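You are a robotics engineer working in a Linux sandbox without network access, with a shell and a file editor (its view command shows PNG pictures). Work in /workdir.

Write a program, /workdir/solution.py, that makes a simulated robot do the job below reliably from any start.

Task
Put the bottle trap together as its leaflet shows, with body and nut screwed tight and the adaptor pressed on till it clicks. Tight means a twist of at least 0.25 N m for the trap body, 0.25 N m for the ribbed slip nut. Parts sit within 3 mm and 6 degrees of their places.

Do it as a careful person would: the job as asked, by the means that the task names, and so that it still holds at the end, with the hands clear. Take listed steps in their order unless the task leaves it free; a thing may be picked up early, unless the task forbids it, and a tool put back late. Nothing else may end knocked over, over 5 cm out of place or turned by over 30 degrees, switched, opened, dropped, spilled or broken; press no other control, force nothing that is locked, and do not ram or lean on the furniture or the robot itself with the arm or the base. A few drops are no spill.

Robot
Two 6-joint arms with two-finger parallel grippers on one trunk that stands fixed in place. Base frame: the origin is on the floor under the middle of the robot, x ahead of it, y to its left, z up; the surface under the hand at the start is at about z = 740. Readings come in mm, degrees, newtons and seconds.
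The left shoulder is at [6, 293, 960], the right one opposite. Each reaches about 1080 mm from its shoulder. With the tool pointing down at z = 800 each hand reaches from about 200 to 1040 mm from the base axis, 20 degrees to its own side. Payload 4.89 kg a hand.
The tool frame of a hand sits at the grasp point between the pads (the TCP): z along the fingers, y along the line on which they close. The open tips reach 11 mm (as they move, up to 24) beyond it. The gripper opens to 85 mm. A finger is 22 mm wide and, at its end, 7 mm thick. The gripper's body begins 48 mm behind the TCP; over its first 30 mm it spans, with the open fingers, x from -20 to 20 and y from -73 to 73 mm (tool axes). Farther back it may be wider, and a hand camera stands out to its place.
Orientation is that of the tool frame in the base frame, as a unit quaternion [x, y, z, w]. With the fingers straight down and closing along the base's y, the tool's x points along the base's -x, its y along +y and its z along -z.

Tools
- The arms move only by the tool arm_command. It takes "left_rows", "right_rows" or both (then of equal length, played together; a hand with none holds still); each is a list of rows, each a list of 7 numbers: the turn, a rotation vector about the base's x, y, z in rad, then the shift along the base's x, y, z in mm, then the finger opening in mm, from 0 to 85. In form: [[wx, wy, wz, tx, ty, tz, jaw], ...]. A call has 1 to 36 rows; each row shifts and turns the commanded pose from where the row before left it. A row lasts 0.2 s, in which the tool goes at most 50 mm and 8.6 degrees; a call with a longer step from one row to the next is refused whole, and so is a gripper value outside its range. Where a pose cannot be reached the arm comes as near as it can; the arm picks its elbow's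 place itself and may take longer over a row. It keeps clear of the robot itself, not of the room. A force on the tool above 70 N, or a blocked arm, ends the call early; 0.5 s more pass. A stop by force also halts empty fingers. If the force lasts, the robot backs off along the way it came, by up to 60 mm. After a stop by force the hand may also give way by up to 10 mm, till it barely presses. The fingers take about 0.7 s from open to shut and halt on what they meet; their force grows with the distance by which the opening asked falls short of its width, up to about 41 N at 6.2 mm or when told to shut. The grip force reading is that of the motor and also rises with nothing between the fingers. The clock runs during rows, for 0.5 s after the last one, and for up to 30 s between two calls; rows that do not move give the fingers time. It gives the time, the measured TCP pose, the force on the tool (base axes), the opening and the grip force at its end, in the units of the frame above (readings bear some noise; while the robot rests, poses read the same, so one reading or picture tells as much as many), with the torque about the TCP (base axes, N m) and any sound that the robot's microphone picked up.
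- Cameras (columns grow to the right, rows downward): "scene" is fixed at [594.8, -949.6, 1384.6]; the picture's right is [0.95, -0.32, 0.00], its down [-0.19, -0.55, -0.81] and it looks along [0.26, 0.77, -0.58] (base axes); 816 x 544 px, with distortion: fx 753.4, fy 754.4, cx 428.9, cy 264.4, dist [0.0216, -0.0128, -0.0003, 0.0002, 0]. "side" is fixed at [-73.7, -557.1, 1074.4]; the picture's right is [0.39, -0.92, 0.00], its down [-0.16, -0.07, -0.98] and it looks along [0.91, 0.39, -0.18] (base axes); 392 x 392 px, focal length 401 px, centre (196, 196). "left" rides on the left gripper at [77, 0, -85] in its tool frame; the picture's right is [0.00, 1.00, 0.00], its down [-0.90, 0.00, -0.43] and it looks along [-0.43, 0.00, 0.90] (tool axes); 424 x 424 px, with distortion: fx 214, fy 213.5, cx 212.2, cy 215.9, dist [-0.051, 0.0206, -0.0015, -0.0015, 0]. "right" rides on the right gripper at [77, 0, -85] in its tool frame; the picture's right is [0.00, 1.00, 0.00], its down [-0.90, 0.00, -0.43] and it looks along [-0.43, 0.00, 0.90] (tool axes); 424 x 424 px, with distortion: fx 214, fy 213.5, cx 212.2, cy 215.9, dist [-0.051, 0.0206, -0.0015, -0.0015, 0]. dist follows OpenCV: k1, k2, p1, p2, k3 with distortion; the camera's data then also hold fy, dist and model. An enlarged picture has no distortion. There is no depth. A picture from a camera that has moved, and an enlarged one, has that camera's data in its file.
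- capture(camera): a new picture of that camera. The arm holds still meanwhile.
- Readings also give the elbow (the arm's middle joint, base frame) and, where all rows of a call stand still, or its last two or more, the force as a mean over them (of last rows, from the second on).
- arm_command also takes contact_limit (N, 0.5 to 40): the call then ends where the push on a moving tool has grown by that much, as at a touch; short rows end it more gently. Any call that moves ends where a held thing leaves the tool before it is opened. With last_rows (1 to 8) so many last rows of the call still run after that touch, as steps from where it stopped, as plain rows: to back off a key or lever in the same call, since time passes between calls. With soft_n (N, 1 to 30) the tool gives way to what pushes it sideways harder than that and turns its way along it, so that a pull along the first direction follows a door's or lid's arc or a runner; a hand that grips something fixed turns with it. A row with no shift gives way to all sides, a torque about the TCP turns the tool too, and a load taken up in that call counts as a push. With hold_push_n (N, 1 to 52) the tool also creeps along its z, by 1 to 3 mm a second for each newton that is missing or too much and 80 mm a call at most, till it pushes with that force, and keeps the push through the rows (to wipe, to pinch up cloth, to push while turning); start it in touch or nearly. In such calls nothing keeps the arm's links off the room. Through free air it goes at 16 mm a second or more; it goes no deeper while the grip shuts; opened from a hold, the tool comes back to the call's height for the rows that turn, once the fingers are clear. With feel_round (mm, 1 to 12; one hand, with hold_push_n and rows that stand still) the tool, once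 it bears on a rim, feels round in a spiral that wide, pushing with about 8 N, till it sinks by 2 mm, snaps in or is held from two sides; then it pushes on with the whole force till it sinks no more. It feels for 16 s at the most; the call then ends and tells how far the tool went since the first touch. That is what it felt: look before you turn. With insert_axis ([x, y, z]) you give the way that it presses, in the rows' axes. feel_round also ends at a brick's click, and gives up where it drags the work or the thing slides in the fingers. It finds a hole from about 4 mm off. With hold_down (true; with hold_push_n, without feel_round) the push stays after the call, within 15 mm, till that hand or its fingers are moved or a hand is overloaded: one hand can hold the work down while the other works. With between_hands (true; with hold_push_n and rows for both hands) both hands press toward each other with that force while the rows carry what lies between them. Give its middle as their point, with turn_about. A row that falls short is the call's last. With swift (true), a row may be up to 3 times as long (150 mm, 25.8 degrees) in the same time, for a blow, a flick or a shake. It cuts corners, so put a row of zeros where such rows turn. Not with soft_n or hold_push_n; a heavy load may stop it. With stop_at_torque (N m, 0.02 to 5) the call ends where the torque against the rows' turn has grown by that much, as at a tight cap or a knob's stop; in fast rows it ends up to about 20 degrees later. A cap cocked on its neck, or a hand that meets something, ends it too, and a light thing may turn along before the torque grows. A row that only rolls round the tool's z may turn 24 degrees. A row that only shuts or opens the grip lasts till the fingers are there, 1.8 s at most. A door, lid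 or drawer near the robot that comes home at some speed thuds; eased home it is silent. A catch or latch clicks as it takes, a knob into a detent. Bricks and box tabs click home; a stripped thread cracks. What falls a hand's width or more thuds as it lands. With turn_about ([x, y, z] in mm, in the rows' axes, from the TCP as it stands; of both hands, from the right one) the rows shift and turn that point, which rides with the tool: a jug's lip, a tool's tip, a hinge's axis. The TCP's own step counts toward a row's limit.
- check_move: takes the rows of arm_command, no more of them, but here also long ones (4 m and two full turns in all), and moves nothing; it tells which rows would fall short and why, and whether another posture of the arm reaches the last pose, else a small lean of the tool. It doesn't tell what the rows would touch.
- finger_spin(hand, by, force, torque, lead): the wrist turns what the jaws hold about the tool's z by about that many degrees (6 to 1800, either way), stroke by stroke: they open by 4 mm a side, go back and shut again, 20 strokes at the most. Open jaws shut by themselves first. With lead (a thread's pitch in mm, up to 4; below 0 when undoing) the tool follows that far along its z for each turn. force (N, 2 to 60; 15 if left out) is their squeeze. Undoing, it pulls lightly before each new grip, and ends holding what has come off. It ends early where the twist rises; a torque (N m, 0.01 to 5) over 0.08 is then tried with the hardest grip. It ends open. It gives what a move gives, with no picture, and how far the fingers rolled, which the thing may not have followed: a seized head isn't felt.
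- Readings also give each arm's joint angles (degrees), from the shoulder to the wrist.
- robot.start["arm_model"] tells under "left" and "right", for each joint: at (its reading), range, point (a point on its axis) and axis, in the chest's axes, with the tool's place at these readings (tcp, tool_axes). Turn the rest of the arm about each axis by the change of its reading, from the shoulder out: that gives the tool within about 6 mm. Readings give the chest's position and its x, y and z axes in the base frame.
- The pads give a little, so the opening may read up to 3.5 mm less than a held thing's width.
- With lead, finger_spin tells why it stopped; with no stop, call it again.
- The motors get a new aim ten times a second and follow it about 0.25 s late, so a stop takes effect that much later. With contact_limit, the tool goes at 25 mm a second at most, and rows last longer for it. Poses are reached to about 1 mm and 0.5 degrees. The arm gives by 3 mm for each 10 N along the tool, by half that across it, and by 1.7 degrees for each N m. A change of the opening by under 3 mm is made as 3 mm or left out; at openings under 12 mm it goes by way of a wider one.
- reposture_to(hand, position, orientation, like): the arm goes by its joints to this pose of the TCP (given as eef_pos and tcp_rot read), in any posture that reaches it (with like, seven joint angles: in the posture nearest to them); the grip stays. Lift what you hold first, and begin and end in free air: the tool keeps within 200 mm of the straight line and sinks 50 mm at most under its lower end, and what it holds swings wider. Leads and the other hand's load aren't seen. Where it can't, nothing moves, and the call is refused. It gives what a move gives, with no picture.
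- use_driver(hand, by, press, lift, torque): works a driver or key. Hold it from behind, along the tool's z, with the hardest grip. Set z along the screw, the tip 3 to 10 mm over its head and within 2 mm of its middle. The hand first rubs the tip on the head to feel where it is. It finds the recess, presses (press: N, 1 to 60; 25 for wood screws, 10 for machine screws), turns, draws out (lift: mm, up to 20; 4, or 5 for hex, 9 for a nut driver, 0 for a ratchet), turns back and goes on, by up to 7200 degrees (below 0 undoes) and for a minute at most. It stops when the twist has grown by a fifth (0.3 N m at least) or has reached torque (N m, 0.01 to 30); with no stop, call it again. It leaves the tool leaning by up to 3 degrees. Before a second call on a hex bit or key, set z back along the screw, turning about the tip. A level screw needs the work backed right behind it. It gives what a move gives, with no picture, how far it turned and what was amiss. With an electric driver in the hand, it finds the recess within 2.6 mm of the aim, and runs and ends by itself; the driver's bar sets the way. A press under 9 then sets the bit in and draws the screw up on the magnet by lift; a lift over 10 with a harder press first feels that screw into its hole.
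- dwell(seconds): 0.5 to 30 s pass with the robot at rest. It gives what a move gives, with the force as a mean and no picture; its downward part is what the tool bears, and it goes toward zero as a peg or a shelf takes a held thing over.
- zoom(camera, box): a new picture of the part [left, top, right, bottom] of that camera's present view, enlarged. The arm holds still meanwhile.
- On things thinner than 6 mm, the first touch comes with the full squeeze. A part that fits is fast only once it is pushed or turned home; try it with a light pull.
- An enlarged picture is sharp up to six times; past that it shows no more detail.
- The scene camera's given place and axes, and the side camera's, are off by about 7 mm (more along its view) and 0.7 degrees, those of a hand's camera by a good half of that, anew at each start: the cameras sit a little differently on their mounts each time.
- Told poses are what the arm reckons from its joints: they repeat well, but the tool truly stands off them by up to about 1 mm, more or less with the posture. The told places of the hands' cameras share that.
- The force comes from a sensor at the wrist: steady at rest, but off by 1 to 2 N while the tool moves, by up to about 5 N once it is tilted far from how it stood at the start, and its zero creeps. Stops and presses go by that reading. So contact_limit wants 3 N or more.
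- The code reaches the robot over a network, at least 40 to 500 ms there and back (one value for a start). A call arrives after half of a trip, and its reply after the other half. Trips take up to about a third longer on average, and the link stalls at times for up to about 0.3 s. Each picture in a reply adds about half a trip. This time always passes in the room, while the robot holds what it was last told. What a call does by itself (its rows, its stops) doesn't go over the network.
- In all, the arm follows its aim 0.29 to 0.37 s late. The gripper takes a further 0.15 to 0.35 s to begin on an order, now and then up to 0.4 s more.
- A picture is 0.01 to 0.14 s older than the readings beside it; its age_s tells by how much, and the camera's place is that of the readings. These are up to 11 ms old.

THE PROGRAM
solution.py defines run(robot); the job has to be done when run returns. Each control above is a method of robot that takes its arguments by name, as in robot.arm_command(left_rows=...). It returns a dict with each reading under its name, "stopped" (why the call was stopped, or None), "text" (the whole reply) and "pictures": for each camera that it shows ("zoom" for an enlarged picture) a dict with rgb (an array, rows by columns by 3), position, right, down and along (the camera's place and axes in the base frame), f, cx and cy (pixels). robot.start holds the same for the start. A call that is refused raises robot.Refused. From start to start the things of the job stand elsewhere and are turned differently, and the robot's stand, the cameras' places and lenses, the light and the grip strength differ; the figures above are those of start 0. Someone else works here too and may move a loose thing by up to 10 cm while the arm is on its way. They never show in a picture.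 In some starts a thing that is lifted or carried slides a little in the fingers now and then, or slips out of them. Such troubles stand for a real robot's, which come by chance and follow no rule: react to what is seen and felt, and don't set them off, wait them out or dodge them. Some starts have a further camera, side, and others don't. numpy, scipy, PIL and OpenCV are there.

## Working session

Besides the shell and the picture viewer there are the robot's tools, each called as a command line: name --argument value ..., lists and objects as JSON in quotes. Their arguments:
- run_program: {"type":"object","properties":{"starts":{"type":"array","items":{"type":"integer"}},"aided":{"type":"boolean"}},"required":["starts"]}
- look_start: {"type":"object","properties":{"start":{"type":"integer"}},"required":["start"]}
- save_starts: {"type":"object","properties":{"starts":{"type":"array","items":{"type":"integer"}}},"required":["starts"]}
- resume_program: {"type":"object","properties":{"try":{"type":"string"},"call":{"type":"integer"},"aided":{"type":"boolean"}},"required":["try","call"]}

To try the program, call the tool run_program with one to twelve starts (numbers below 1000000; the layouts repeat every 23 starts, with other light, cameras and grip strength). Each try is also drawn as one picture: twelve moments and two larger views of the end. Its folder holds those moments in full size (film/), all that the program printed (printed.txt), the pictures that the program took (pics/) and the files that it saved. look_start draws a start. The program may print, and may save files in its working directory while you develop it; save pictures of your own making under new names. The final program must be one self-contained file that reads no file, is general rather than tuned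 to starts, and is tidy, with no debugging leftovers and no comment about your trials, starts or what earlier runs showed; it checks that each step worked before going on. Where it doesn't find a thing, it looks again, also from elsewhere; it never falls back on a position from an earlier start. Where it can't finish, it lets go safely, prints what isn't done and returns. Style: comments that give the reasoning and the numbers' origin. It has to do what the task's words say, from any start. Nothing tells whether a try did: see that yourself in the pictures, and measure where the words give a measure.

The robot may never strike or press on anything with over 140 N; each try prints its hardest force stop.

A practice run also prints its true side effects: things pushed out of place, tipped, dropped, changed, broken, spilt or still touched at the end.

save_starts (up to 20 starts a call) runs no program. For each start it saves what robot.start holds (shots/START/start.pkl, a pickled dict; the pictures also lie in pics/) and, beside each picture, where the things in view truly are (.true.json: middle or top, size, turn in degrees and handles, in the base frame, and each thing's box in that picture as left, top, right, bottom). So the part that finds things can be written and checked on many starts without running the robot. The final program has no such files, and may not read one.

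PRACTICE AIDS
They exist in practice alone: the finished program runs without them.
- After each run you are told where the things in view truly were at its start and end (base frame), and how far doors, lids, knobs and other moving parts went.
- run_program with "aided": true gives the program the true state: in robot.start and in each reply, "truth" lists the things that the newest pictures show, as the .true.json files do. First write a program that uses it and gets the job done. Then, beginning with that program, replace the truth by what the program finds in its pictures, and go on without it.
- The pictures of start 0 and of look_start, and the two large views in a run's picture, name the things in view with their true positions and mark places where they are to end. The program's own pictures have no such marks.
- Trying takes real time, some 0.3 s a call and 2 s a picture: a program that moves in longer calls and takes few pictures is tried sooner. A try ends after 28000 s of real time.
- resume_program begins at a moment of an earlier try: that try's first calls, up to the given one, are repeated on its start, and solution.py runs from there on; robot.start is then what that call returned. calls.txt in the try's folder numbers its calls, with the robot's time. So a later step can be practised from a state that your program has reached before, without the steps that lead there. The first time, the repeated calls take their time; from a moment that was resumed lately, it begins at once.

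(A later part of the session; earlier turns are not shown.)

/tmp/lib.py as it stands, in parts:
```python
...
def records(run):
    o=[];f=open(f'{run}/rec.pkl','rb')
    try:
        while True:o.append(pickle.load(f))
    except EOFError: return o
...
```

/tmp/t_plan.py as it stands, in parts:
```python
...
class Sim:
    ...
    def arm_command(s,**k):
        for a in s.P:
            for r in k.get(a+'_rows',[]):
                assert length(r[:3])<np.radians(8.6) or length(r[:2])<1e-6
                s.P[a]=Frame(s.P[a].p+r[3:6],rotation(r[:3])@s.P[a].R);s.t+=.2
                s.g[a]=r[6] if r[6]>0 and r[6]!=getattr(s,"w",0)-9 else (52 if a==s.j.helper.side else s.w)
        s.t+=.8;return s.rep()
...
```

run_program --starts '[3024,3025,3026,3027,3028,3029,3030,3031,3032,3033,3034,3035]'

```text
start 3024: the program ran to its end; ended at 601 s after 247 calls; force stops 0; side effects: none; picture: runs/060_start3024/film.png
truly, at the start (base frame, mm): trap bowl middle [864.0, -250.0, 768.0], turned 46.0 degrees; scrap sieve middle [720.0, -320.0, 775.0], turned 138.0 degrees; bowl seal middle [866.0, -107.0, 743.0], turned -65.0 degrees; inlet tube middle [919.0, -365.0, 785.0], turned -160.0 degrees; tube washer middle [701.0, -207.0, 743.0], turned 33.0 degrees; trap body middle [851.0, -470.0, 780.0], turned 27.0 degrees; ribbed slip nut middle [781.0, -283.0, 752.0], turned 52.0 degrees; waste adaptor middle [798.0, -195.0, 758.0], turned -129.0 degrees; wooden linen tray middle [608.0, -566.0, 751.0], turned -135.0 degrees; hand towel middle [410.0, -668.0, 760.0], its own corners [[505.0, -706.0, 741.0], [473.0, -614.0, 741.0], [255.0, -668.0, 741.0], [425.0, -650.0, 768.0]], 24% lying open
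truly, at the end (base frame, mm): trap bowl middle [600.0, -298.0, 768.0], turned 43.0 degrees; scrap sieve middle [599.0, -297.0, 779.0], turned 29.0 degrees; bowl seal middle [599.0, -298.0, 777.0], turned 127.0 degrees; inlet tube middle [599.0, -297.0, 884.0], turned 165.0 degrees; tube washer middle [600.0, -297.0, 864.0], turned -12.0 degrees; trap body middle [614.0, -295.0, 821.0], turned 10.0 degrees; ribbed slip nut middle [600.0, -298.0, 860.0], turned 36.0 degrees; waste adaptor middle [599.0, -297.0, 931.0], turned -145.0 degrees; wooden linen tray middle [608.0, -566.0, 751.0], turned -135.0 degrees
Trying again: something has been moved.

start 3025: the program ran to its end; ended at 564 s after 232 calls; force stops 0; side effects: none; picture: runs/060_start3025/film.png
truly, at the start (base frame, mm): trap bowl middle [900.0, -380.0, 768.0], turned 37.0 degrees; scrap sieve middle [697.0, -231.0, 775.0], turned 92.0 degrees; bowl seal middle [769.0, -283.0, 743.0], turned -97.0 degrees; inlet tube middle [979.0, -183.0, 785.0], turned -43.0 degrees; tube washer middle [792.0, -166.0, 743.0], turned 110.0 degrees; trap body middle [874.0, -97.0, 780.0], turned -168.0 degrees; ribbed slip nut middle [889.0, -219.0, 752.0], turned -45.0 degrees; waste adaptor middle [806.0, -21.0, 758.0], turned -51.0 degrees; hand towel middle [445.0, -562.0, 760.0], its own corners [[540.0, -600.0, 741.0], [509.0, -508.0, 741.0], [290.0, -562.0, 741.0], [460.0, -544.0, 768.0]], 24% lying open; wooden linen tray middle [643.0, -460.0, 751.0], turned -135.0 degrees
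truly, at the end (base frame, mm): trap bowl middle [700.0, -127.0, 768.0], turned 53.0 degrees; scrap sieve middle [700.0, -126.0, 779.0], turned 12.0 degrees; bowl seal middle [700.0, -127.0, 777.0], turned -84.0 degrees; inlet tube middle [701.0, -127.0, 884.0], turned -72.0 degrees; tube washer middle [701.0, -127.0, 864.0], turned 48.0 degrees; trap body middle [686.0, -126.0, 821.0], turned 177.0 degrees; ribbed slip nut middle [700.0, -127.0, 860.0], turned -49.0 degrees; waste adaptor middle [701.0, -127.0, 931.0], turned -80.0 degrees; wooden linen tray middle [643.0, -460.0, 751.0], turned -135.0 degrees

start 3026: the program ran to its end; ended at 665 s after 298 calls; force stops 0; side effects: none; picture: runs/060_start3026/film.png
truly, at the start (base frame, mm): trap bowl middle [761.0, 464.0, 768.0], turned -121.0 degrees; scrap sieve middle [538.0, 523.0, 775.0], turned 104.0 degrees; bowl seal middle [531.0, 419.0, 743.0], turned -115.0 degrees; inlet tube middle [620.0, 273.0, 785.0], turned 110.0 degrees; tube washer middle [808.0, 226.0, 743.0], turned 103.0 degrees; trap body middle [484.0, 283.0, 780.0], turned 64.0 degrees; ribbed slip nut middle [791.0, 318.0, 752.0], turned -129.0 degrees; waste adaptor middle [668.0, 360.0, 758.0], turned 162.0 degrees; wooden linen tray middle [680.0, 30.0, 751.0], turned -90.0 degrees; hand towel middle [612.0, -183.0, 760.0], its own corners [[706.0, -142.0, 741.0], [619.0, -99.0, 741.0], [503.0, -292.0, 741.0], [610.0, -159.0, 768.0]], 24% lying open
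truly, at the end (base frame, mm): trap bowl middle [474.0, 306.0, 768.0], turned -140.0 degrees; scrap sieve middle [474.0, 306.0, 779.0], turned 6.0 degrees; bowl seal middle [475.0, 305.0, 777.0], turned -118.0 degrees; inlet tube middle [474.0, 306.0, 884.0], turned 143.0 degrees; tube washer middle [475.0, 305.0, 864.0], turned 112.0 degrees; trap body middle [483.0, 317.0, 821.0], turned 53.0 degrees; ribbed slip nut middle [474.0, 306.0, 860.0], turned 166.0 degrees; waste adaptor middle [474.0, 306.0, 931.0], turned 132.0 degrees; hand towel middle [612.0, -183.0, 760.0], its own corners [[706.0, -142.0, 741.0], [619.0, -99.0, 741.0], [503.0, -292.0, 741.0], [610.0, -159.0, 768.0]], 24% lying open; wooden linen tray middle [680.0, 30.0, 751.0], turned -90.0 degrees
Trying again: stopped in row 6 (left hand): the held thing left the tool; the commanded pose is now the measured one.
Trying again: the seal is not in the fingers.
The washer does not show clearly at its seat.

start 3027: the program ran to its end; ended at 660 s after 292 calls; force stops 0; side effects: none; picture: runs/060_start3027/film.png
truly, at the start (base frame, mm): trap bowl middle [688.0, 388.0, 768.0], turned 18.0 degrees; scrap sieve middle [414.0, 386.0, 775.0], turned -168.0 degrees; bowl seal middle [513.0, 449.0, 743.0], turned -90.0 degrees; inlet tube middle [478.0, 349.0, 785.0], turned -36.0 degrees; tube washer middle [677.0, 536.0, 743.0], turned -51.0 degrees; trap body middle [382.0, 460.0, 780.0], turned 176.0 degrees; ribbed slip nut middle [549.0, 533.0, 752.0], turned -121.0 degrees; waste adaptor middle [458.0, 253.0, 758.0], turned -77.0 degrees; wooden linen tray middle [580.0, 30.0, 751.0], turned -90.0 degrees; hand towel middle [512.0, -182.0, 760.0],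 its own corners [[606.0, -142.0, 741.0], [519.0, -99.0, 741.0], [403.0, -292.0, 741.0], [510.0, -159.0, 768.0]], 24% lying open
truly, at the end (base frame, mm): trap bowl middle [360.0, 296.0, 768.0], turned 25.0 degrees; scrap sieve middle [360.0, 297.0, 779.0], turned 90.0 degrees; bowl seal middle [361.0, 296.0, 777.0], turned 153.0 degrees; inlet tube middle [360.0, 296.0, 884.0], turned -54.0 degrees; tube washer middle [360.0, 296.0, 864.0], turned -175.0 degrees; trap body middle [354.0, 309.0, 821.0], turned 116.0 degrees; ribbed slip nut middle [360.0, 296.0, 860.0], turned 120.0 degrees; waste adaptor middle [360.0, 296.0, 931.0], turned -91.0 degrees; wooden linen tray middle [580.0, 30.0, 751.0], turned -90.0 degrees; hand towel middle [512.0, -182.0, 760.0], its own corners [[606.0, -142.0, 741.0], [519.0, -99.0, 741.0], [403.0, -292.0, 741.0], [510.0, -159.0, 768.0]], 24% lying open
Trying again: something has been moved.
Trying again: stopped in row 6 (left hand): the held thing left the tool; the commanded pose is now the measured one.

start 3028: the program ran to its end; ended at 702 s after 306 calls; force stops 0; side effects: none; picture: runs/060_start3028/film.png
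truly, at the start (base frame, mm): trap bowl middle [853.0, -271.0, 768.0], turned -178.0 degrees; scrap sieve middle [947.0, -353.0, 775.0], turned -29.0 degrees; bowl seal middle [941.0, -143.0, 743.0], turned 130.0 degrees; inlet tube middle [755.0, -60.0, 785.0], turned -15.0 degrees; tube washer middle [776.0, -204.0, 743.0], turned 51.0 degrees; trap body middle [1070.0, -157.0, 780.0], turned -47.0 degrees; ribbed slip nut middle [874.0, -21.0, 752.0], turned 155.0 degrees; waste adaptor middle [718.0, -124.0, 758.0], turned 11.0 degrees; wooden linen tray middle [679.0, -424.0, 751.0], turned -135.0 degrees; hand towel middle [480.0, -527.0, 760.0], its own corners [[575.0, -564.0, 741.0], [544.0, -472.0, 741.0], [325.0, -527.0, 741.0], [496.0, -508.0, 768.0]], 24% lying open
truly, at the end (base frame, mm): trap bowl middle [687.0, -135.0, 768.0], turned -162.0 degrees; scrap sieve middle [687.0, -134.0, 779.0], turned -107.0 degrees; bowl seal middle [687.0, -135.0, 777.0], turned -10.0 degrees; inlet tube middle [687.0, -134.0, 884.0], turned -78.0 degrees; tube washer middle [688.0, -134.0, 864.0], turned 102.0 degrees; trap body middle [682.0, -148.0, 821.0], turned -111.0 degrees; ribbed slip nut middle [687.0, -135.0, 860.0], turned 120.0 degrees; waste adaptor middle [687.0, -134.0, 931.0], turned -4.0 degrees; wooden linen tray middle [679.0, -424.0, 751.0], turned -135.0 degrees
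Trying again: the way to the body is not clear.
Trying again: stopped in row 16 (right hand): the held thing left the tool; the commanded pose is now the measured one.
Trying again: stopped in row 6 (right hand): the held thing left the tool; the commanded pose is now the measured one.

start 3029: the program ran to its end; ended at 603 s after 246 calls; force stops 0; side effects: none; picture: runs/060_start3029/film.png
truly, at the start (base frame, mm): trap bowl middle [557.0, 526.0, 768.0], turned 113.0 degrees; scrap sieve middle [739.0, 338.0, 775.0], turned -166.0 degrees; bowl seal middle [686.0, 557.0, 743.0], turned 10.0 degrees; inlet tube middle [646.0, 314.0, 785.0], turned -22.0 degrees; tube washer middle [701.0, 438.0, 743.0], turned -97.0 degrees; trap body middle [805.0, 424.0, 780.0], turned -16.0 degrees; ribbed slip nut middle [877.0, 277.0, 752.0], turned 53.0 degrees; waste adaptor middle [534.0, 325.0, 758.0], turned 65.0 degrees; hand towel middle [662.0, -133.0, 760.0], its own corners [[756.0, -92.0, 741.0], [669.0, -49.0, 741.0], [553.0, -242.0, 741.0], [660.0, -109.0, 768.0]], 24% lying open; wooden linen tray middle [730.0, 80.0, 751.0], turned -90.0 degrees
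truly, at the end (base frame, mm): trap bowl middle [508.0, 353.0, 768.0], turned 91.0 degrees; scrap sieve middle [508.0, 354.0, 779.0], turned 147.0 degrees; bowl seal middle [508.0, 354.0, 777.0], turned -83.0 degrees; inlet tube middle [508.0, 353.0, 884.0], turned -25.0 degrees; tube washer middle [509.0, 353.0, 864.0], turned -102.0 degrees; trap body middle [521.0, 347.0, 821.0], turned -29.0 degrees; ribbed slip nut middle [508.0, 353.0, 860.0], turned 30.0 degrees; waste adaptor middle [508.0, 353.0, 931.0], turned 69.0 degrees; hand towel middle [662.0, -133.0, 760.0], its own corners [[756.0, -92.0, 741.0], [669.0, -49.0, 741.0], [553.0, -242.0, 741.0], [660.0, -109.0, 768.0]], 24% lying open; wooden linen tray middle [730.0, 80.0, 751.0], turned -90.0 degrees

start 3030: the program ran to its end; ended at 823 s after 321 calls; force stops 0; side effects: none; picture: runs/060_start3030/film.png
truly, at the start (base frame, mm): trap bowl middle [757.0, 337.0, 768.0], turned 128.0 degrees; scrap sieve middle [609.0, 458.0, 775.0], turned -96.0 degrees; bowl seal middle [732.0, 477.0, 743.0], turned 70.0 degrees; inlet tube middle [602.0, 212.0, 785.0], turned -31.0 degrees; tube washer middle [710.0, 258.0, 743.0], turned 7.0 degrees; trap body middle [535.0, 424.0, 780.0], turned -96.0 degrees; ribbed slip nut middle [618.0, 379.0, 752.0], turned 158.0 degrees; waste adaptor middle [530.0, 231.0, 758.0], turned -9.0 degrees; wooden linen tray middle [680.0, 30.0, 751.0], turned -90.0 degrees; hand towel middle [612.0, -182.0, 760.0], its own corners [[706.0, -142.0, 741.0], [619.0, -99.0, 741.0], [503.0, -292.0, 741.0], [610.0, -158.0, 768.0]], 24% lying open
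truly, at the end (base frame, mm): trap bowl middle [458.0, 324.0, 768.0], turned 126.0 degrees; scrap sieve middle [459.0, 324.0, 779.0], turned -172.0 degrees; bowl seal middle [459.0, 323.0, 777.0], turned -44.0 degrees; inlet tube middle [458.0, 324.0, 884.0], turned -80.0 degrees; tube washer middle [459.0, 324.0, 864.0], turned 9.0 degrees; trap body middle [445.0, 328.0, 821.0], turned 160.0 degrees; ribbed slip nut middle [458.0, 324.0, 860.0], turned 86.0 degrees; waste adaptor middle [458.0, 324.0, 931.0], turned -157.0 degrees; hand towel middle [612.0, -182.0, 760.0], its own corners [[706.0, -142.0, 741.0], [619.0, -99.0, 741.0], [503.0, -292.0, 741.0], [610.0, -158.0, 768.0]], 24% lying open; wooden linen tray middle [680.0, 30.0, 751.0], turned -90.0 degrees
Trying again: something has been moved.
Trying again: something has been moved.
Trying again: something has been moved.
Trying again: something has been moved.
Trying again: something has been moved.
Trying again: something has been moved.
The seal does not show clearly at its seat.
The washer does not show clearly at its seat.

start 3031: the program ran to its end; ended at 610 s after 256 calls; force stops 0; side effects: none; picture: runs/060_start3031/film.png
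truly, at the start (base frame, mm): trap bowl middle [766.0, -191.0, 768.0], turned -39.0 degrees; scrap sieve middle [932.0, -316.0, 775.0], turned 63.0 degrees; bowl seal middle [870.0, -116.0, 743.0], turned 74.0 degrees; inlet tube middle [982.0, -199.0, 785.0], turned -33.0 degrees; tube washer middle [907.0, -411.0, 743.0], turned 96.0 degrees; trap body middle [842.0, -291.0, 780.0], turned 37.0 degrees; ribbed slip nut middle [848.0, -497.0, 752.0], turned -118.0 degrees; waste adaptor middle [700.0, -261.0, 758.0], turned -97.0 degrees; wooden linen tray middle [643.0, -530.0, 751.0], turned -135.0 degrees; hand towel middle [445.0, -633.0, 760.0], its own corners [[540.0, -670.0, 741.0], [509.0, -578.0, 741.0], [290.0, -633.0, 741.0], [461.0, -614.0, 768.0]], 24% lying open
truly, at the end (base frame, mm): trap bowl middle [737.0, -160.0, 768.0], turned -45.0 degrees; scrap sieve middle [737.0, -160.0, 779.0], turned -18.0 degrees; bowl seal middle [737.0, -160.0, 777.0], turned 70.0 degrees; inlet tube middle [737.0, -159.0, 884.0], turned -65.0 degrees; tube washer middle [737.0, -160.0, 864.0], turned 112.0 degrees; trap body middle [749.0, -152.0, 821.0], turned 33.0 degrees; ribbed slip nut middle [737.0, -160.0, 860.0], turned -124.0 degrees; waste adaptor middle [737.0, -159.0, 931.0], turned -68.0 degrees; wooden linen tray middle [643.0, -530.0, 751.0], turned -135.0 degrees
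Trying again: the sieve is not in the fingers.
Trying again: stopped in row 5 (right hand): the held thing left the tool; the commanded pose is now the measured one.

start 3032: the program ran to its end; ended at 641 s after 247 calls; force stops 0; side effects: none; picture: runs/060_start3032/film.png
truly, at the start (base frame, mm): trap bowl middle [808.0, -245.0, 768.0], turned -20.0 degrees; scrap sieve middle [1046.0, -437.0, 775.0], turned 5.0 degrees; bowl seal middle [942.0, -299.0, 743.0], turned 130.0 degrees; inlet tube middle [857.0, -554.0, 785.0], turned 148.0 degrees; tube washer middle [813.0, -438.0, 743.0], turned -57.0 degrees; trap body middle [881.0, -165.0, 780.0], turned 173.0 degrees; ribbed slip nut middle [835.0, -359.0, 752.0], turned -146.0 degrees; waste adaptor middle [688.0, -360.0, 758.0], turned 136.0 degrees; wooden linen tray middle [679.0, -636.0, 751.0], turned -135.0 degrees; hand towel middle [480.0, -739.0, 760.0], its own corners [[575.0, -776.0, 741.0], [544.0, -684.0, 741.0], [326.0, -739.0, 741.0], [496.0, -720.0, 768.0]], 24% lying open
truly, at the end (base frame, mm): trap bowl middle [782.0, -251.0, 768.0], turned -24.0 degrees; scrap sieve middle [782.0, -251.0, 779.0], turned -76.0 degrees; bowl seal middle [781.0, -251.0, 777.0], turned 126.0 degrees; inlet tube middle [782.0, -251.0, 884.0], turned 112.0 degrees; tube washer middle [782.0, -251.0, 864.0], turned -67.0 degrees; trap body middle [777.0, -238.0, 821.0], turned 111.0 degrees; ribbed slip nut middle [782.0, -251.0, 860.0], turned 164.0 degrees; waste adaptor middle [782.0, -251.0, 931.0], turned 135.0 degrees; wooden linen tray middle [679.0, -636.0, 751.0], turned -135.0 degrees
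Trying again: the washer is not in the fingers.

start 3033: the program ran to its end; ended at 1035 s after 303 calls; force stops 0; side effects: none; picture: runs/060_start3033/film.png
truly, at the start (base frame, mm): trap bowl middle [800.0, -333.0, 768.0], turned -40.0 degrees; scrap sieve middle [801.0, -189.0, 775.0], turned -20.0 degrees; bowl seal middle [646.0, -212.0, 743.0], turned -156.0 degrees; inlet tube middle [871.0, -435.0, 785.0], turned 114.0 degrees; tube washer middle [937.0, -241.0, 743.0], turned -133.0 degrees; trap body middle [958.0, -375.0, 780.0], turned 127.0 degrees; ribbed slip nut middle [750.0, -392.0, 752.0], turned -29.0 degrees; waste adaptor middle [680.0, -312.0, 758.0], turned 67.0 degrees; wooden linen tray middle [608.0, -566.0, 751.0], turned -135.0 degrees; hand towel middle [410.0, -668.0, 760.0], its own corners [[505.0, -706.0, 741.0], [473.0, -614.0, 741.0], [255.0, -668.0, 741.0], [425.0, -650.0, 768.0]], 24% lying open
truly, at the end (base frame, mm): trap bowl middle [696.0, -204.0, 768.0], turned -42.0 degrees; scrap sieve middle [696.0, -204.0, 779.0], turned -65.0 degrees; bowl seal middle [695.0, -204.0, 777.0], turned 107.0 degrees; inlet tube middle [871.0, -435.0, 785.0], turned 114.0 degrees; tube washer middle [937.0, -241.0, 743.0], turned -133.0 degrees; trap body middle [1088.0, -309.0, 767.0], turned 144.0 degrees; ribbed slip nut middle [750.0, -392.0, 752.0], turned -29.0 degrees; waste adaptor middle [680.0, -312.0, 758.0], turned 67.0 degrees; wooden linen tray middle [608.0, -566.0, 751.0], turned -135.0 degrees
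Trying again: the bowl is not in the fingers.
Trying again: stopped in row 6 (right hand): the held thing left the tool; the commanded pose is now the measured one.
Trying again: stopped in row 6 (right hand): the held thing left the tool; the commanded pose is now the measured one.
Trying again: stopped in row 13 (right hand): the held thing left the tool; the commanded pose is now the measured one.
Trying again: the body is not on the trap.
Trying again: the body is not on the trap.
Trying again: the body is not on the trap.
Trying again: the body is not on the trap.
Trying again: the body is not on the trap.
Trying again: the body is not on the trap.
Not done: fit the body, fit the tube, fit the washer, fit the nut, fit the adaptor, leave the trap standing. Reason: the body is not on the trap.

start 3034: the program ran to its end; ended at 549 s after 228 calls; force stops 0; side effects: none; picture: runs/060_start3034/film.png
truly, at the start (base frame, mm): trap bowl middle [664.0, -326.0, 768.0], turned 86.0 degrees; scrap sieve middle [804.0, -217.0, 775.0], turned 24.0 degrees; bowl seal middle [810.0, -77.0, 743.0], turned -138.0 degrees; inlet tube middle [818.0, -321.0, 785.0], turned -66.0 degrees; tube washer middle [753.0, -389.0, 743.0], turned 4.0 degrees; trap body middle [950.0, -213.0, 780.0], turned -44.0 degrees; ribbed slip nut middle [921.0, -357.0, 752.0], turned -49.0 degrees; waste adaptor middle [761.0, -130.0, 758.0], turned 45.0 degrees; hand towel middle [410.0, -668.0, 760.0], its own corners [[505.0, -706.0, 741.0], [473.0, -614.0, 741.0], [255.0, -668.0, 741.0], [425.0, -650.0, 768.0]], 24% lying open; wooden linen tray middle [608.0, -566.0, 751.0], turned -135.0 degrees
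truly, at the end (base frame, mm): trap bowl middle [616.0, -276.0, 768.0], turned 87.0 degrees; scrap sieve middle [616.0, -276.0, 779.0], turned -78.0 degrees; bowl seal middle [616.0, -276.0, 777.0], turned 132.0 degrees; inlet tube middle [616.0, -276.0, 884.0], turned -109.0 degrees; tube washer middle [616.0, -276.0, 864.0], turned 11.0 degrees; trap body middle [604.0, -285.0, 821.0], turned -145.0 degrees; ribbed slip nut middle [616.0, -276.0, 860.0], turned -94.0 degrees; waste adaptor middle [616.0, -276.0, 931.0], turned 30.0 degrees; wooden linen tray middle [608.0, -566.0, 751.0], turned -135.0 degrees

start 3035: the program ran to its end; ended at 591 s after 260 calls; force stops 0; side effects: none; picture: runs/060_start3035/film.png
truly, at the start (base frame, mm): trap bowl middle [851.0, -175.0, 768.0], turned 120.0 degrees; scrap sieve middle [712.0, -326.0, 775.0], turned 15.0 degrees; bowl seal middle [817.0, -353.0, 743.0], turned 134.0 degrees; inlet tube middle [1007.0, -296.0, 785.0], turned -170.0 degrees; tube washer middle [916.0, -325.0, 743.0], turned 58.0 degrees; trap body middle [623.0, -146.0, 780.0], turned -113.0 degrees; ribbed slip nut middle [931.0, -238.0, 752.0], turned 138.0 degrees; waste adaptor middle [904.0, -95.0, 758.0], turned -43.0 degrees; wooden linen tray middle [608.0, -495.0, 751.0], turned -135.0 degrees; hand towel middle [410.0, -597.0, 760.0], its own corners [[505.0, -635.0, 741.0], [473.0, -543.0, 741.0], [255.0, -598.0, 741.0], [425.0, -579.0, 768.0]], 24% lying open
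truly, at the end (base frame, mm): trap bowl middle [737.0, -87.0, 768.0], turned 120.0 degrees; scrap sieve middle [737.0, -87.0, 779.0], turned -60.0 degrees; bowl seal middle [737.0, -87.0, 777.0], turned 147.0 degrees; inlet tube middle [736.0, -87.0, 884.0], turned 145.0 degrees; tube washer middle [736.0, -87.0, 864.0], turned 78.0 degrees; trap body middle [731.0, -100.0, 821.0], turned -111.0 degrees; ribbed slip nut middle [737.0, -87.0, 860.0], turned 119.0 degrees; waste adaptor middle [736.0, -87.0, 931.0], turned -133.0 degrees; wooden linen tray middle [608.0, -495.0, 751.0], turned -135.0 degrees
```

View /workdir/runs/060_start3033/film.png

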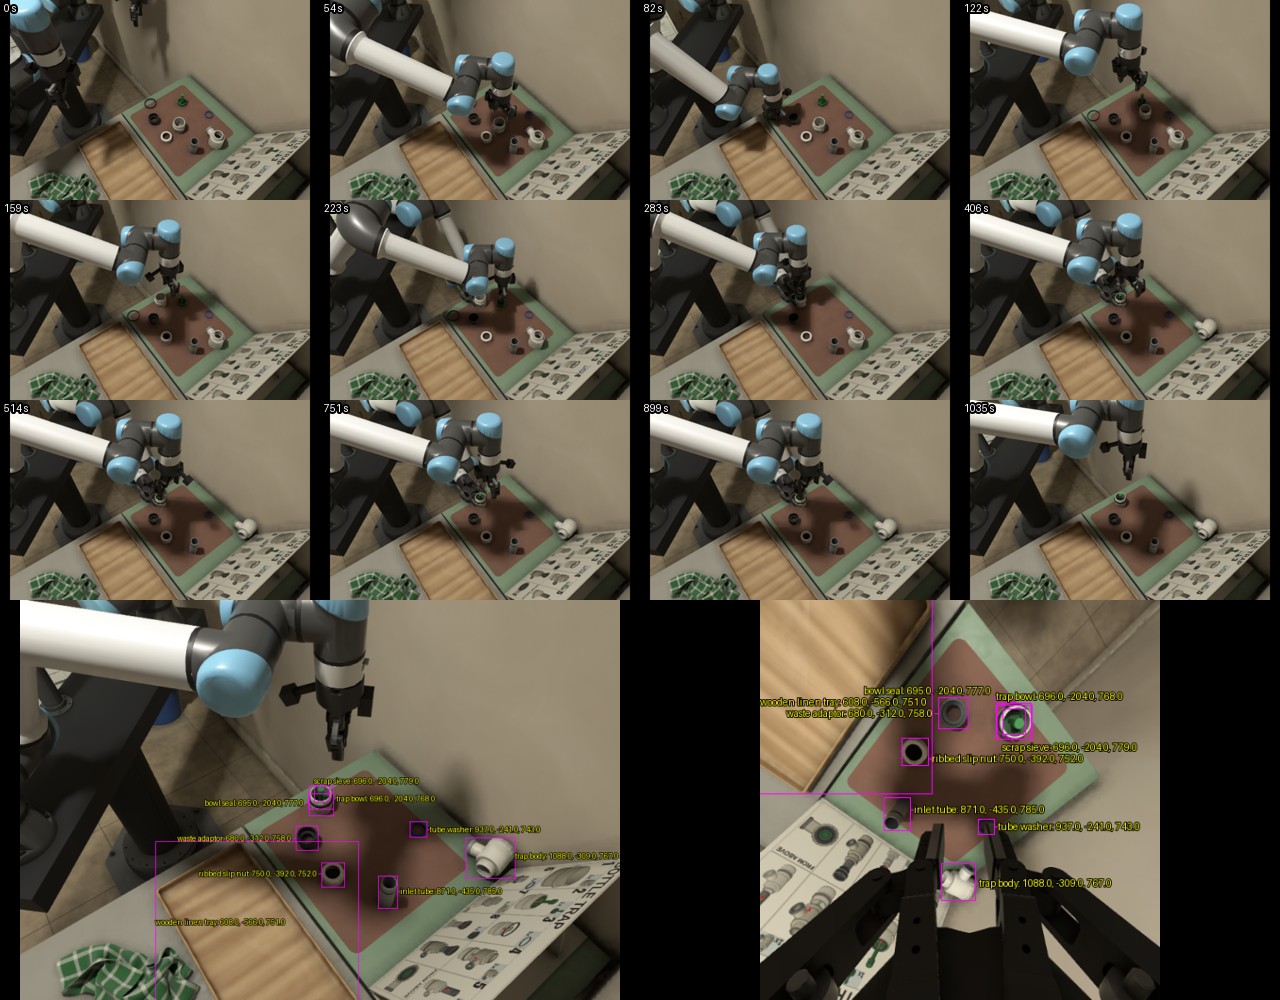

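```bash
cd /workdir; ls runs/060_start3033/pics | grep png | tr '\n' ' '; echo; ls runs/060_start3030/pics | grep png | tr '\n' ' '; cat dev/common.py; cat runs/060_start3033/pics/$(ls runs/060_start3033/pics | grep right.json | tail -1) | head -c 900
```

```text
000_left.png 000_right.png 000_scene.png 000_side.png 005_right.png 008_right.png 011_right.png 015_zoom.png 017_zoom.png 020_zoom.png 022_zoom.png 025_zoom.png 027_zoom.png 031_right.png 049_right.png 050_zoom.png 062_right.png 067_right.png 068_zoom.png 074_zoom.png 077_zoom.png 087_right.png 092_right.png 097_right.png 098_zoom.png 112_right.png 117_right.png 118_zoom.png 126_zoom.png 127_zoom.png 130_zoom.png 139_zoom.png 142_right.png 150_zoom.png 151_zoom.png 154_zoom.png 162_zoom.png 167_right.png 168_zoom.png 179_right.png 184_right.png 185_zoom.png 189_zoom.png 197_right.png 198_zoom.png 201_right.png 203_right.png 206_right.png 208_right.png 219_right.png 220_zoom.png 224_right.png 227_right.png 229_right.png 231_right.png 242_right.png 244_zoom.png 247_right.png 250_right.png 252_right.png 254_right.png 265_right.png 266_zoom.png 270_right.png 272_right.png 274_right.png 277_right.png 287_right.png 288_zoom.png 292_right.png 294_right.png 296_right.png 299_right.png 309_right.png 310_zoom.png 314_right.png 316_right.png 318_right.png 321_right.png 331_right.png 332_zoom.png 336_right.png 338_right.png 340_right.png 342_right.png 
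000_left.png 000_right.png 000_scene.png 000_side.png 005_left.png 008_left.png 011_left.png 015_zoom.png 018_zoom.png 020_zoom.png 023_zoom.png 025_zoom.png 029_left.png 034_left.png 039_left.png 044_left.png 049_left.png 054_left.png 059_left.png 064_left.png 069_left.png 074_left.png 079_left.png 084_left.png 089_left.png 090_zoom.png 097_zoom.png 100_zoom.png 111_left.png 116_left.png 120_left.png 121_zoom.png 128_zoom.png 130_zoom.png 137_left.png 138_zoom.png 145_zoom.png 146_zoom.png 149_zoom.png 159_zoom.png 163_left.png 178_left.png 186_zoom.png 187_zoom.png 189_zoom.png 198_zoom.png 199_zoom.png 208_zoom.png 211_left.png 212_zoom.png 217_zoom.png 220_zoom.png 227_left.png 228_zoom.png 234_zoom.png 235_zoom.png 237_zoom.png 249_zoom.png 253_left.png 254_zoom.png 261_zoom.png 262_zoom.png 264_zoom.png 272_zoom.png 277_left.png 283_zoom.png 284_zoom.png 286_zoom.png 293_zoom.png 294_zoom.png 300_zoom.png 304_left.png 305_zoom.png 313_zoom.png 314_zoom.png 316_zoom.png 333_left.png 334_zoom.png 341_zoom.png 342_zoom.png 344_zoom.png 363_zoom.png import pickle,json,glob,numpy as np,cv2
def load(s):
    d=pickle.load(open(f'/workdir/shots/{s}/start.pkl','rb'))
    th={}
    for f in glob.glob(f'/workdir/shots/{s}/pics/*.true.json'):
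        for t in json.load(open(f))['things']: th[t['name']]=t
    return d,th
def loadpic(f):
    p=json.load(open(f.replace('.png','.json')))
    p={k:(np.array(v) if isinstance(v,list) else v) for k,v in p.items()}
    p['rgb']=cv2.imread(f)[:,:,::-1].copy()
    return p
def proj(p,X):
    X=np.asarray(X,float)-p['position']
    z=X@p['along']; x=X@p['right']/z; y=X@p['down']/z
    if 'dist' in p:
        k1,k2,p1,p2,k3=p['dist']; r=x*x+y*y; g=1+k1*r+k2*r*r+k3*r**3
        x,y=x*g+2*p1*x*y+p2*(r+2*x*x),y*g+p1*(r+2*y*y)+2*p2*x*y
    return np.stack([p['cx']+p['f']*x,p['cy']+p.get('fy',p['f'])*y],-1)
def ray(p,uv):
    uv=np.asarray(uv,float).reshape(-1,1,2)
    K=np.array([[p['f'],0,p['cx']],[0,p.get('fy',p['f']),p['cy']],[0,0,1]])
    n=cv2.undistortPoints(uv,K,np.asarray(p.get('dist',np.zeros(5)),float)).reshape(-1,2)
    d=n[:,:1]*p['right']+n[:,1:]*p['down']+p['along']
    return (d/np.linalg.norm(d,axis=1,keepdims=True)).squeeze()
def tframe(th):
    t=th['wooden linen tray']; a=np.radians(t['yaw']+90)
    return np.array(t['centre'][:2]+[0.]),np.array([[np.cos(a),np.sin(a),0],[-np.sin(a),np.cos(a),0],[0,0,1]])
{"position": [813.8, -340.3, 1064.0], "right": [-0.5141, -0.8577, -0.0045], "down": [-0.776, 0.4629, 0.4285], "along": [-0.3654, 0.2237, -0.9035], "f": 214.0, "cx": 212.2, "cy": 215.9, "fy": 213.5, "dist": [-0.051, 0.0206, -0.0015, -0.0015, 0], "model": "radial", "age_s": 0.083}
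```

```bash
cd /workdir; python - <<'E'
from PIL import Image
d='runs/060_start3033/pics/'
fs=['167_right','179_right','184_right','189_zoom','197_right','198_zoom','201_right','203_right','208_right']
W=Image.new('RGB',(1500,1500))
for k,f in enumerate(fs):
    im=Image.open(d+f+'.png').convert('RGB')
    W.paste(im.resize((500,500*im.size[1]//im.size[0]),Image.LANCZOS),(k%3*500,k//3*500))
W.save('dev/m1.png')
E
sed -n 140,180p runs/060_start3033/calls.txt | tr '\n' ';'
```

```text
140 313.1 s arm_command;141 314.6 s arm_command;142 316.8 s arm_command;143 318.2 s arm_command;144 320.0 s arm_command;145 322.6 s arm_command;146 324.8 s arm_command;147 325.1 s capture;148 332.5 s arm_command;149 335.1 s arm_command;150 336.6 s arm_command;151 336.9 s capture;152 337.8 s zoom;153 342.0 s arm_command;154 344.0 s arm_command;155 346.2 s arm_command;156 346.8 s zoom;157 350.9 s arm_command;158 352.5 s arm_command;159 354.7 s arm_command;160 356.2 s arm_command;161 358.8 s arm_command;162 360.9 s arm_command;163 361.3 s capture;164 367.0 s zoom;165 379.0 s arm_command;166 379.4 s capture;167 392.6 s arm_command;168 392.9 s capture;169 406.2 s arm_command;170 406.5 s capture;171 420.0 s arm_command;172 420.3 s capture;173 433.3 s arm_command;174 435.5 s arm_command;175 437.6 s arm_command;176 439.2 s arm_command;177 441.5 s arm_command;178 442.9 s arm_command;179 444.5 s arm_command;180 446.7 s arm_command;
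```

View /workdir/dev/m1.png

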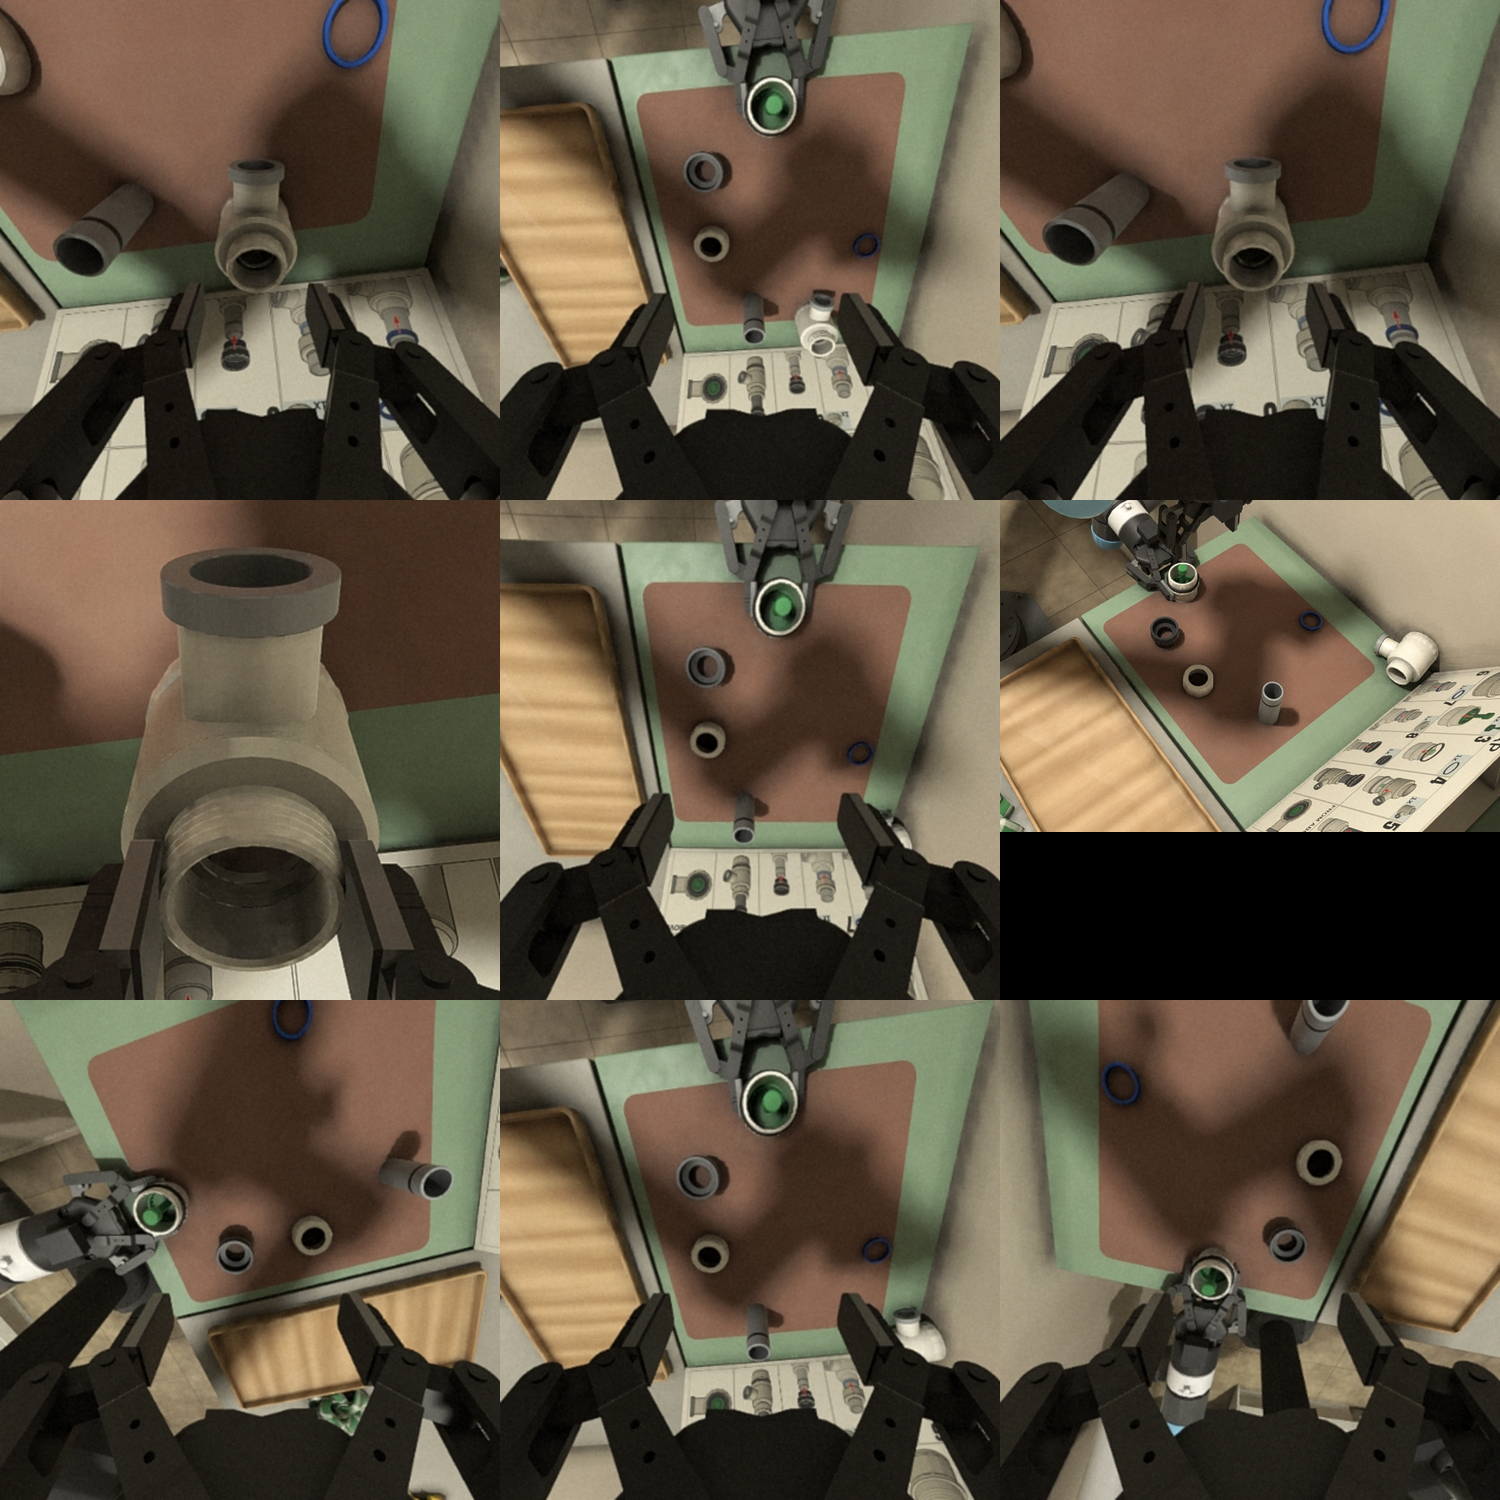

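```bash
cd /workdir/dev; cat slips.py; timeout 500 python slips.py 2>&1 | tail -70 | cut -c1-170
```

```text
from lib import *
import re
for run in sorted(r for a in sys.argv[1:] for r in glob.glob('/workdir/runs/%s*'%a)):
  R=records(run)
  for k,(c,kw,r) in enumerate(R):
    if 'left the tool' in (r.get('stopped') or ''):
        s='right' if 'right_rows' in kw else 'left'
        n=int(re.search(r'row (\d+)',r['stopped']).group(1)) if 'row ' in r['stopped'] else 99; rows=np.array(kw[s+'_rows'])
        p=[x for x in R[:k] if s+'_eef_pos' in x[2]][-1][2]
        t0={t['name']:t for t in p['truth']}
        ch=[(t['name'].split()[-1],np.array(t0[t['name']]['centre'],int),np.array(t['centre'],int),t.get('tilt')) for t in R[k+3][2].get('truth',[]) if t['name'] in t0 and np.abs(np.subtract(t['centre'],t0[t['name']]['centre'])).max()>3]
        print(run[-12:],k,'row',n,'of',len(rows),'z',rows[:n,5].cumsum()[-6:].round(),'moved',np.subtract(r[s+'_eef_pos'],p[s+'_eef_pos']).round(),*[' '.join(map(str,c)) for c in ch])
```

```bash
cd /workdir/dev; cmp cand_060.py ../solution.py && echo cand_060; cp -r src src_060; sed -n 40,80p lib.py; timeout 550 python slips.py 02 03 04 05 2>&1 | tail -70 | cut -c1-150
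```

```text
cand_060
            for a in range(8):
                for b in (1,2,4):
                    if not a&b and not(lo[1]<0 and b!=2 and not a&2): cv2.line(im,tuple(q[a].astype(int)),tuple(q[a|b].astype(int)),[(0,255,255),(255,0,255),(0,255,0)][j%3],1,cv2.LINE_AA)
    return im
def loadv(run,n):
    d=pickle.load(open(f'{run}/v{n}.pkl','rb'));tool=Frame(*d['tool']);cam=Frame(*d['cam']);eye=tool.into(cam.p)
    pic=Picture(dict(rgb=d['rgb'],f=d['f'],cx=d['c'][0]+.5,cy=d['c'][1]+.5),cam,lambda P:Hand(d['gap']).hides(tool.into(P),eye))
    sol=BY.get(d['name']) or [j for j in (joined(PARTS[:k]) for k in range(2,9)) if len(j.pieces)==d['n']][0]
    return pic,sol,Frame(*d['frame']),tool,d['gap']
def records(run):
    o=[];f=open(f'{run}/rec.pkl','rb')
    try:
        while True:o.append(pickle.load(f))
    except EOFError: return o
def mount_of(run):
    import re
    R0=pickle.load(open(f'{run}/rec.pkl','rb'))[2];j=Handler(Fake(R0))
    l=[x for x in open(f'{run}/log.txt') if x.startswith('mount')][0];x=np.array(re.search(r'\[(.*?)\]',l).group(1).split(),float)
    j.arm.mount=j.arm.mount@Frame(x[:3],rotation(np.radians(x[3:])));return j
def glances(run):
    j=mount_of(run);a=j.arm
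    for k,(c,kw,r) in enumerate(records(run)):
        if a.side+'_eef_pos' in r: a.note(r)
        if c=='capture' and kw['camera']==a.side and r.get('truth'):
            a.robot=type('R',(),{'capture':staticmethod(lambda camera,r=r:r)})
            yield k,j,a.picture(),{t['name']:t for t in r['truth']}
def restore(run,name):
    import __main__
    g=globals();src=open('/workdir/dev/devlog.py').read()
    exec(src[:src.index('def LOG(')],g);g['_J']=[None]
    run=glob.glob('/workdir/runs/%s*'%run)[0];f=glob.glob(f'{run}/state{name}_*.pkl')[0]
    return _restore(f,Fake({}),int(f[:-4].split('_')[-1]))
/029_start40 116 row 14 of 14 z [97. 97. 69. 41. 13. 13.] moved [227. -36.  12.] body [535 424 787] [763 387 780] 0
/031_start46 176 row 7 of 8 z [ 64.  95. 121. 146. 171. 196.] moved [-50.   8. 172.] nut [ 687 -328  759] [ 666 -326  752] 0
/031_start48 116 row 8 of 11 z [96. 96. 96. 96. 96. 96.] moved [-76. 125.  96.] body [ 929 -403  788] [ 886 -337  780] 0
/031_start48 193 row 7 of 8 z [ 64.  96. 121. 146. 171. 196.] moved [-38.  63. 190.] nut [ 849 -263  759] [ 773 -246  752] 0
/031_start50 108 row 5 of 12 z [32. 64. 96. 96. 96.] moved [-54.  26.  95.] body [ 928 -346  788] [1013 -286  767] 90
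/031_start52 93 row 7 of 17 z [64. 96. 96. 96. 96. 96.] moved [-4. 16. 96.] sieve [ 775 -318  783] [ 774 -314  775] 0
/031_start52 217 row 4 of 10 z [ 32.  64.  96. 113.] moved [  8.  11. 105.] nut [ 664 -375  759] [ 670 -355  752] 0
/033_start57 114 row 10 of 24 z [-0. -0. -0. -0. -0. -0.] moved [-88.  71.   1.] tube [ 919 -365  785] [1037 -321  758] 87 body [ 851 -470  791] [ 925
/033_start57 117 row 4 of 4 z [24. 47. 71. 71.] moved [ 0.  0. 71.] tube [ 919 -365  785] [1033 -316  756] 90 body [ 760 -431  819] [ 917 -441  767] 9
/034_start69 205 row 9 of 21 z [24. 36. 48. 60. 72. 72.] moved [-17.   4.  72.] nut [ 687 -328  766] [ 673 -322  752] 0
/034_start77 115 row 6 of 6 z [ 4.  8. 13. 17. 21. 21.] moved [ 0.  0. 21.] body [ 999 -249  780] [ 974 -240  780] 0
/034_start77 247 row 6 of 6 z [ 5.  9. 14. 18. 23. 23.] moved [-1. -0. 24.] adaptor [902 -28 758] [907 -26 758] 0
/034_start77 281 row 12 of 34 z [ 0.  0.  0.  0.  0. 12.] moved [ -48. -127.    9.] adaptor [835 -39 781] [ 792 -145  758] 0
/034_start83 29 row 11 of 36 z [ 0.  0.  0.  0.  0. 12.] moved [-117.  -32.    2.] bowl [688 388 786] [611 370 768] 0
/035_start88 115 row 6 of 6 z [ 4.  8. 13. 17. 21. 21.] moved [ 0.  0. 21.] body [ 882 -165  780] [ 898 -161  780] 0
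/035_start91 27 row 5 of 5 z [ 5. 10. 14. 19. 19.] moved [ 0.  0. 19.]
/035_start91 223 row 14 of 28 z [-0. 12. 24. 36. 48. 60.] moved [-88.  63.  54.] nut [ 931 -237  766] [ 841 -163  752] 0
/035_start92 167 row 7 of 27 z [0. 0. 0. 0. 0. 0.] moved [-56. -40.  -0.] tube [ 825 -174  813] [ 806 -189  785] 0
Traceback (most recent call last):
  File "/workdir/dev/slips.py", line 4, in <module>
    R=records(run)
  File "/workdir/dev/lib.py", line 50, in records
    o=[];f=open(f'{run}/rec.pkl','rb')
           ~~~~^^^^^^^^^^^^^^^^^^^^^^^
FileNotFoundError: [Errno 2] No such file or directory: '/workdir/runs/036_start1003/rec.pkl'
```

```bash
cd /workdir/dev; cat > mk6.py <<'E'
"""mk6.py RUN K OPENING: replay the calls from the last grip up to K with another opening"""
from lib import *
R=records('/workdir/runs/'+sys.argv[1]);k=int(sys.argv[2]);X=float(sys.argv[3])
s='right' if 'right_rows' in R[k][1] else 'left';key=s+'_rows';tight=R[k][1][key][0][6]
c=k
while not(key in R[c-1][1] and R[c-1][1][key][0][6]!=tight): c-=1
calls=[]
for n,kw,r in R[c:k+1]:
    if n=='arm_command': calls.append({**kw,key:[[round(v,5) for v in row[:6]]+[X or tight] for row in kw[key]]})
open('/workdir/solution.py','w').write(f'''
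def run(robot):
    def body(): return [(t['centre'],t.get('tilt')) for t in robot.capture(camera='scene')['truth'] if t['name']=='trap body']
    for kw in {calls!r}:
        r=robot.arm_command(**kw); print(r['time_s'],r['{s}_eef_pos'],r['{s}_finger_gap'],r['{s}_gripper_force'],(r['stopped'] or '')[:50],r.get('heard'))
        if r['stopped']: break
    r=robot.dwell(seconds=2); print(r['{s}_finger_gap'],body())
''')
print('resume at',c-1,'tight was',tight,R[c-1][2]['time_s'],R[k][2]['time_s'],R[k][2][s+'_eef_pos'])
E
for a in "034_start77 115" "031_start50 108" "033_start57 114"; do python mk6.py $a 37.5; done
```

```text
resume at 113 tight was 30.0 211.7 215.9 [982.8, -248.2, 850.5]
resume at 105 tight was 0.0 202.9 209.7 [885.3, -327.9, 932.2]
resume at 111 tight was 0.0 220.8 228.2 [751.4, -404.7, 840.9]
```

resume_program --try "033_start57" --call 111 --aided true

```text
start 57: the program ran to its end; ended at 230 s after 5 calls; force stops 0; side effects: trap bowl is still touched; picture: runs/061_start57/film.png
truly, at the start (base frame, mm): trap bowl middle [864.0, -250.0, 768.0], turned 46.0 degrees; scrap sieve middle [720.0, -320.0, 775.0], turned 138.0 degrees; bowl seal middle [866.0, -107.0, 743.0], turned -65.0 degrees; inlet tube middle [919.0, -365.0, 785.0], turned -160.0 degrees; tube washer middle [701.0, -207.0, 743.0], turned 33.0 degrees; trap body middle [851.0, -470.0, 780.0], turned 27.0 degrees; ribbed slip nut middle [781.0, -283.0, 752.0], turned 52.0 degrees; waste adaptor middle [798.0, -195.0, 758.0], turned -129.0 degrees; wooden linen tray middle [608.0, -566.0, 751.0], turned -135.0 degrees
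truly, at the end (base frame, mm): trap bowl middle [620.0, -277.0, 768.0], turned 46.0 degrees; scrap sieve middle [620.0, -277.0, 779.0], turned 34.0 degrees; bowl seal middle [620.0, -276.0, 778.0], turned 113.0 degrees; inlet tube middle [919.0, -365.0, 785.0], turned -160.0 degrees; tube washer middle [701.0, -207.0, 743.0], turned 33.0 degrees; trap body middle [795.0, -431.0, 780.0], turned 35.0 degrees; ribbed slip nut middle [781.0, -283.0, 752.0], turned 52.0 degrees; waste adaptor middle [798.0, -195.0, 758.0], turned -129.0 degrees; wooden linen tray middle [608.0, -566.0, 751.0], turned -135.0 degrees; leaflet middle [1066.0, -537.0, 873.0], turned -135.0 degrees; hand towel middle [410.0, -668.0, 760.0], its own corners [[505.0, -706.0, 741.0], [473.0, -614.0, 741.0], [255.0, -668.0, 741.0], [425.0, -650.0, 768.0]], 24% lying open
223.2 [839.3, -476.2, 828.6] 39.1 2.7  None
224.8 [839.4, -476.0, 840.4] 39.1 2.5  None
227.0 [773.0, -421.8, 840.0] 38.1 0.1 stopped in row 8 (right hand): the held thing left None
38.1 [([795.0, -431.0, 780.0], 0)]
```

```bash
cd /workdir/dev; python mk6.py 033_start57 114 30
```

```text
resume at 111 tight was 0.0 220.8 228.2 [751.4, -404.7, 840.9]
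```

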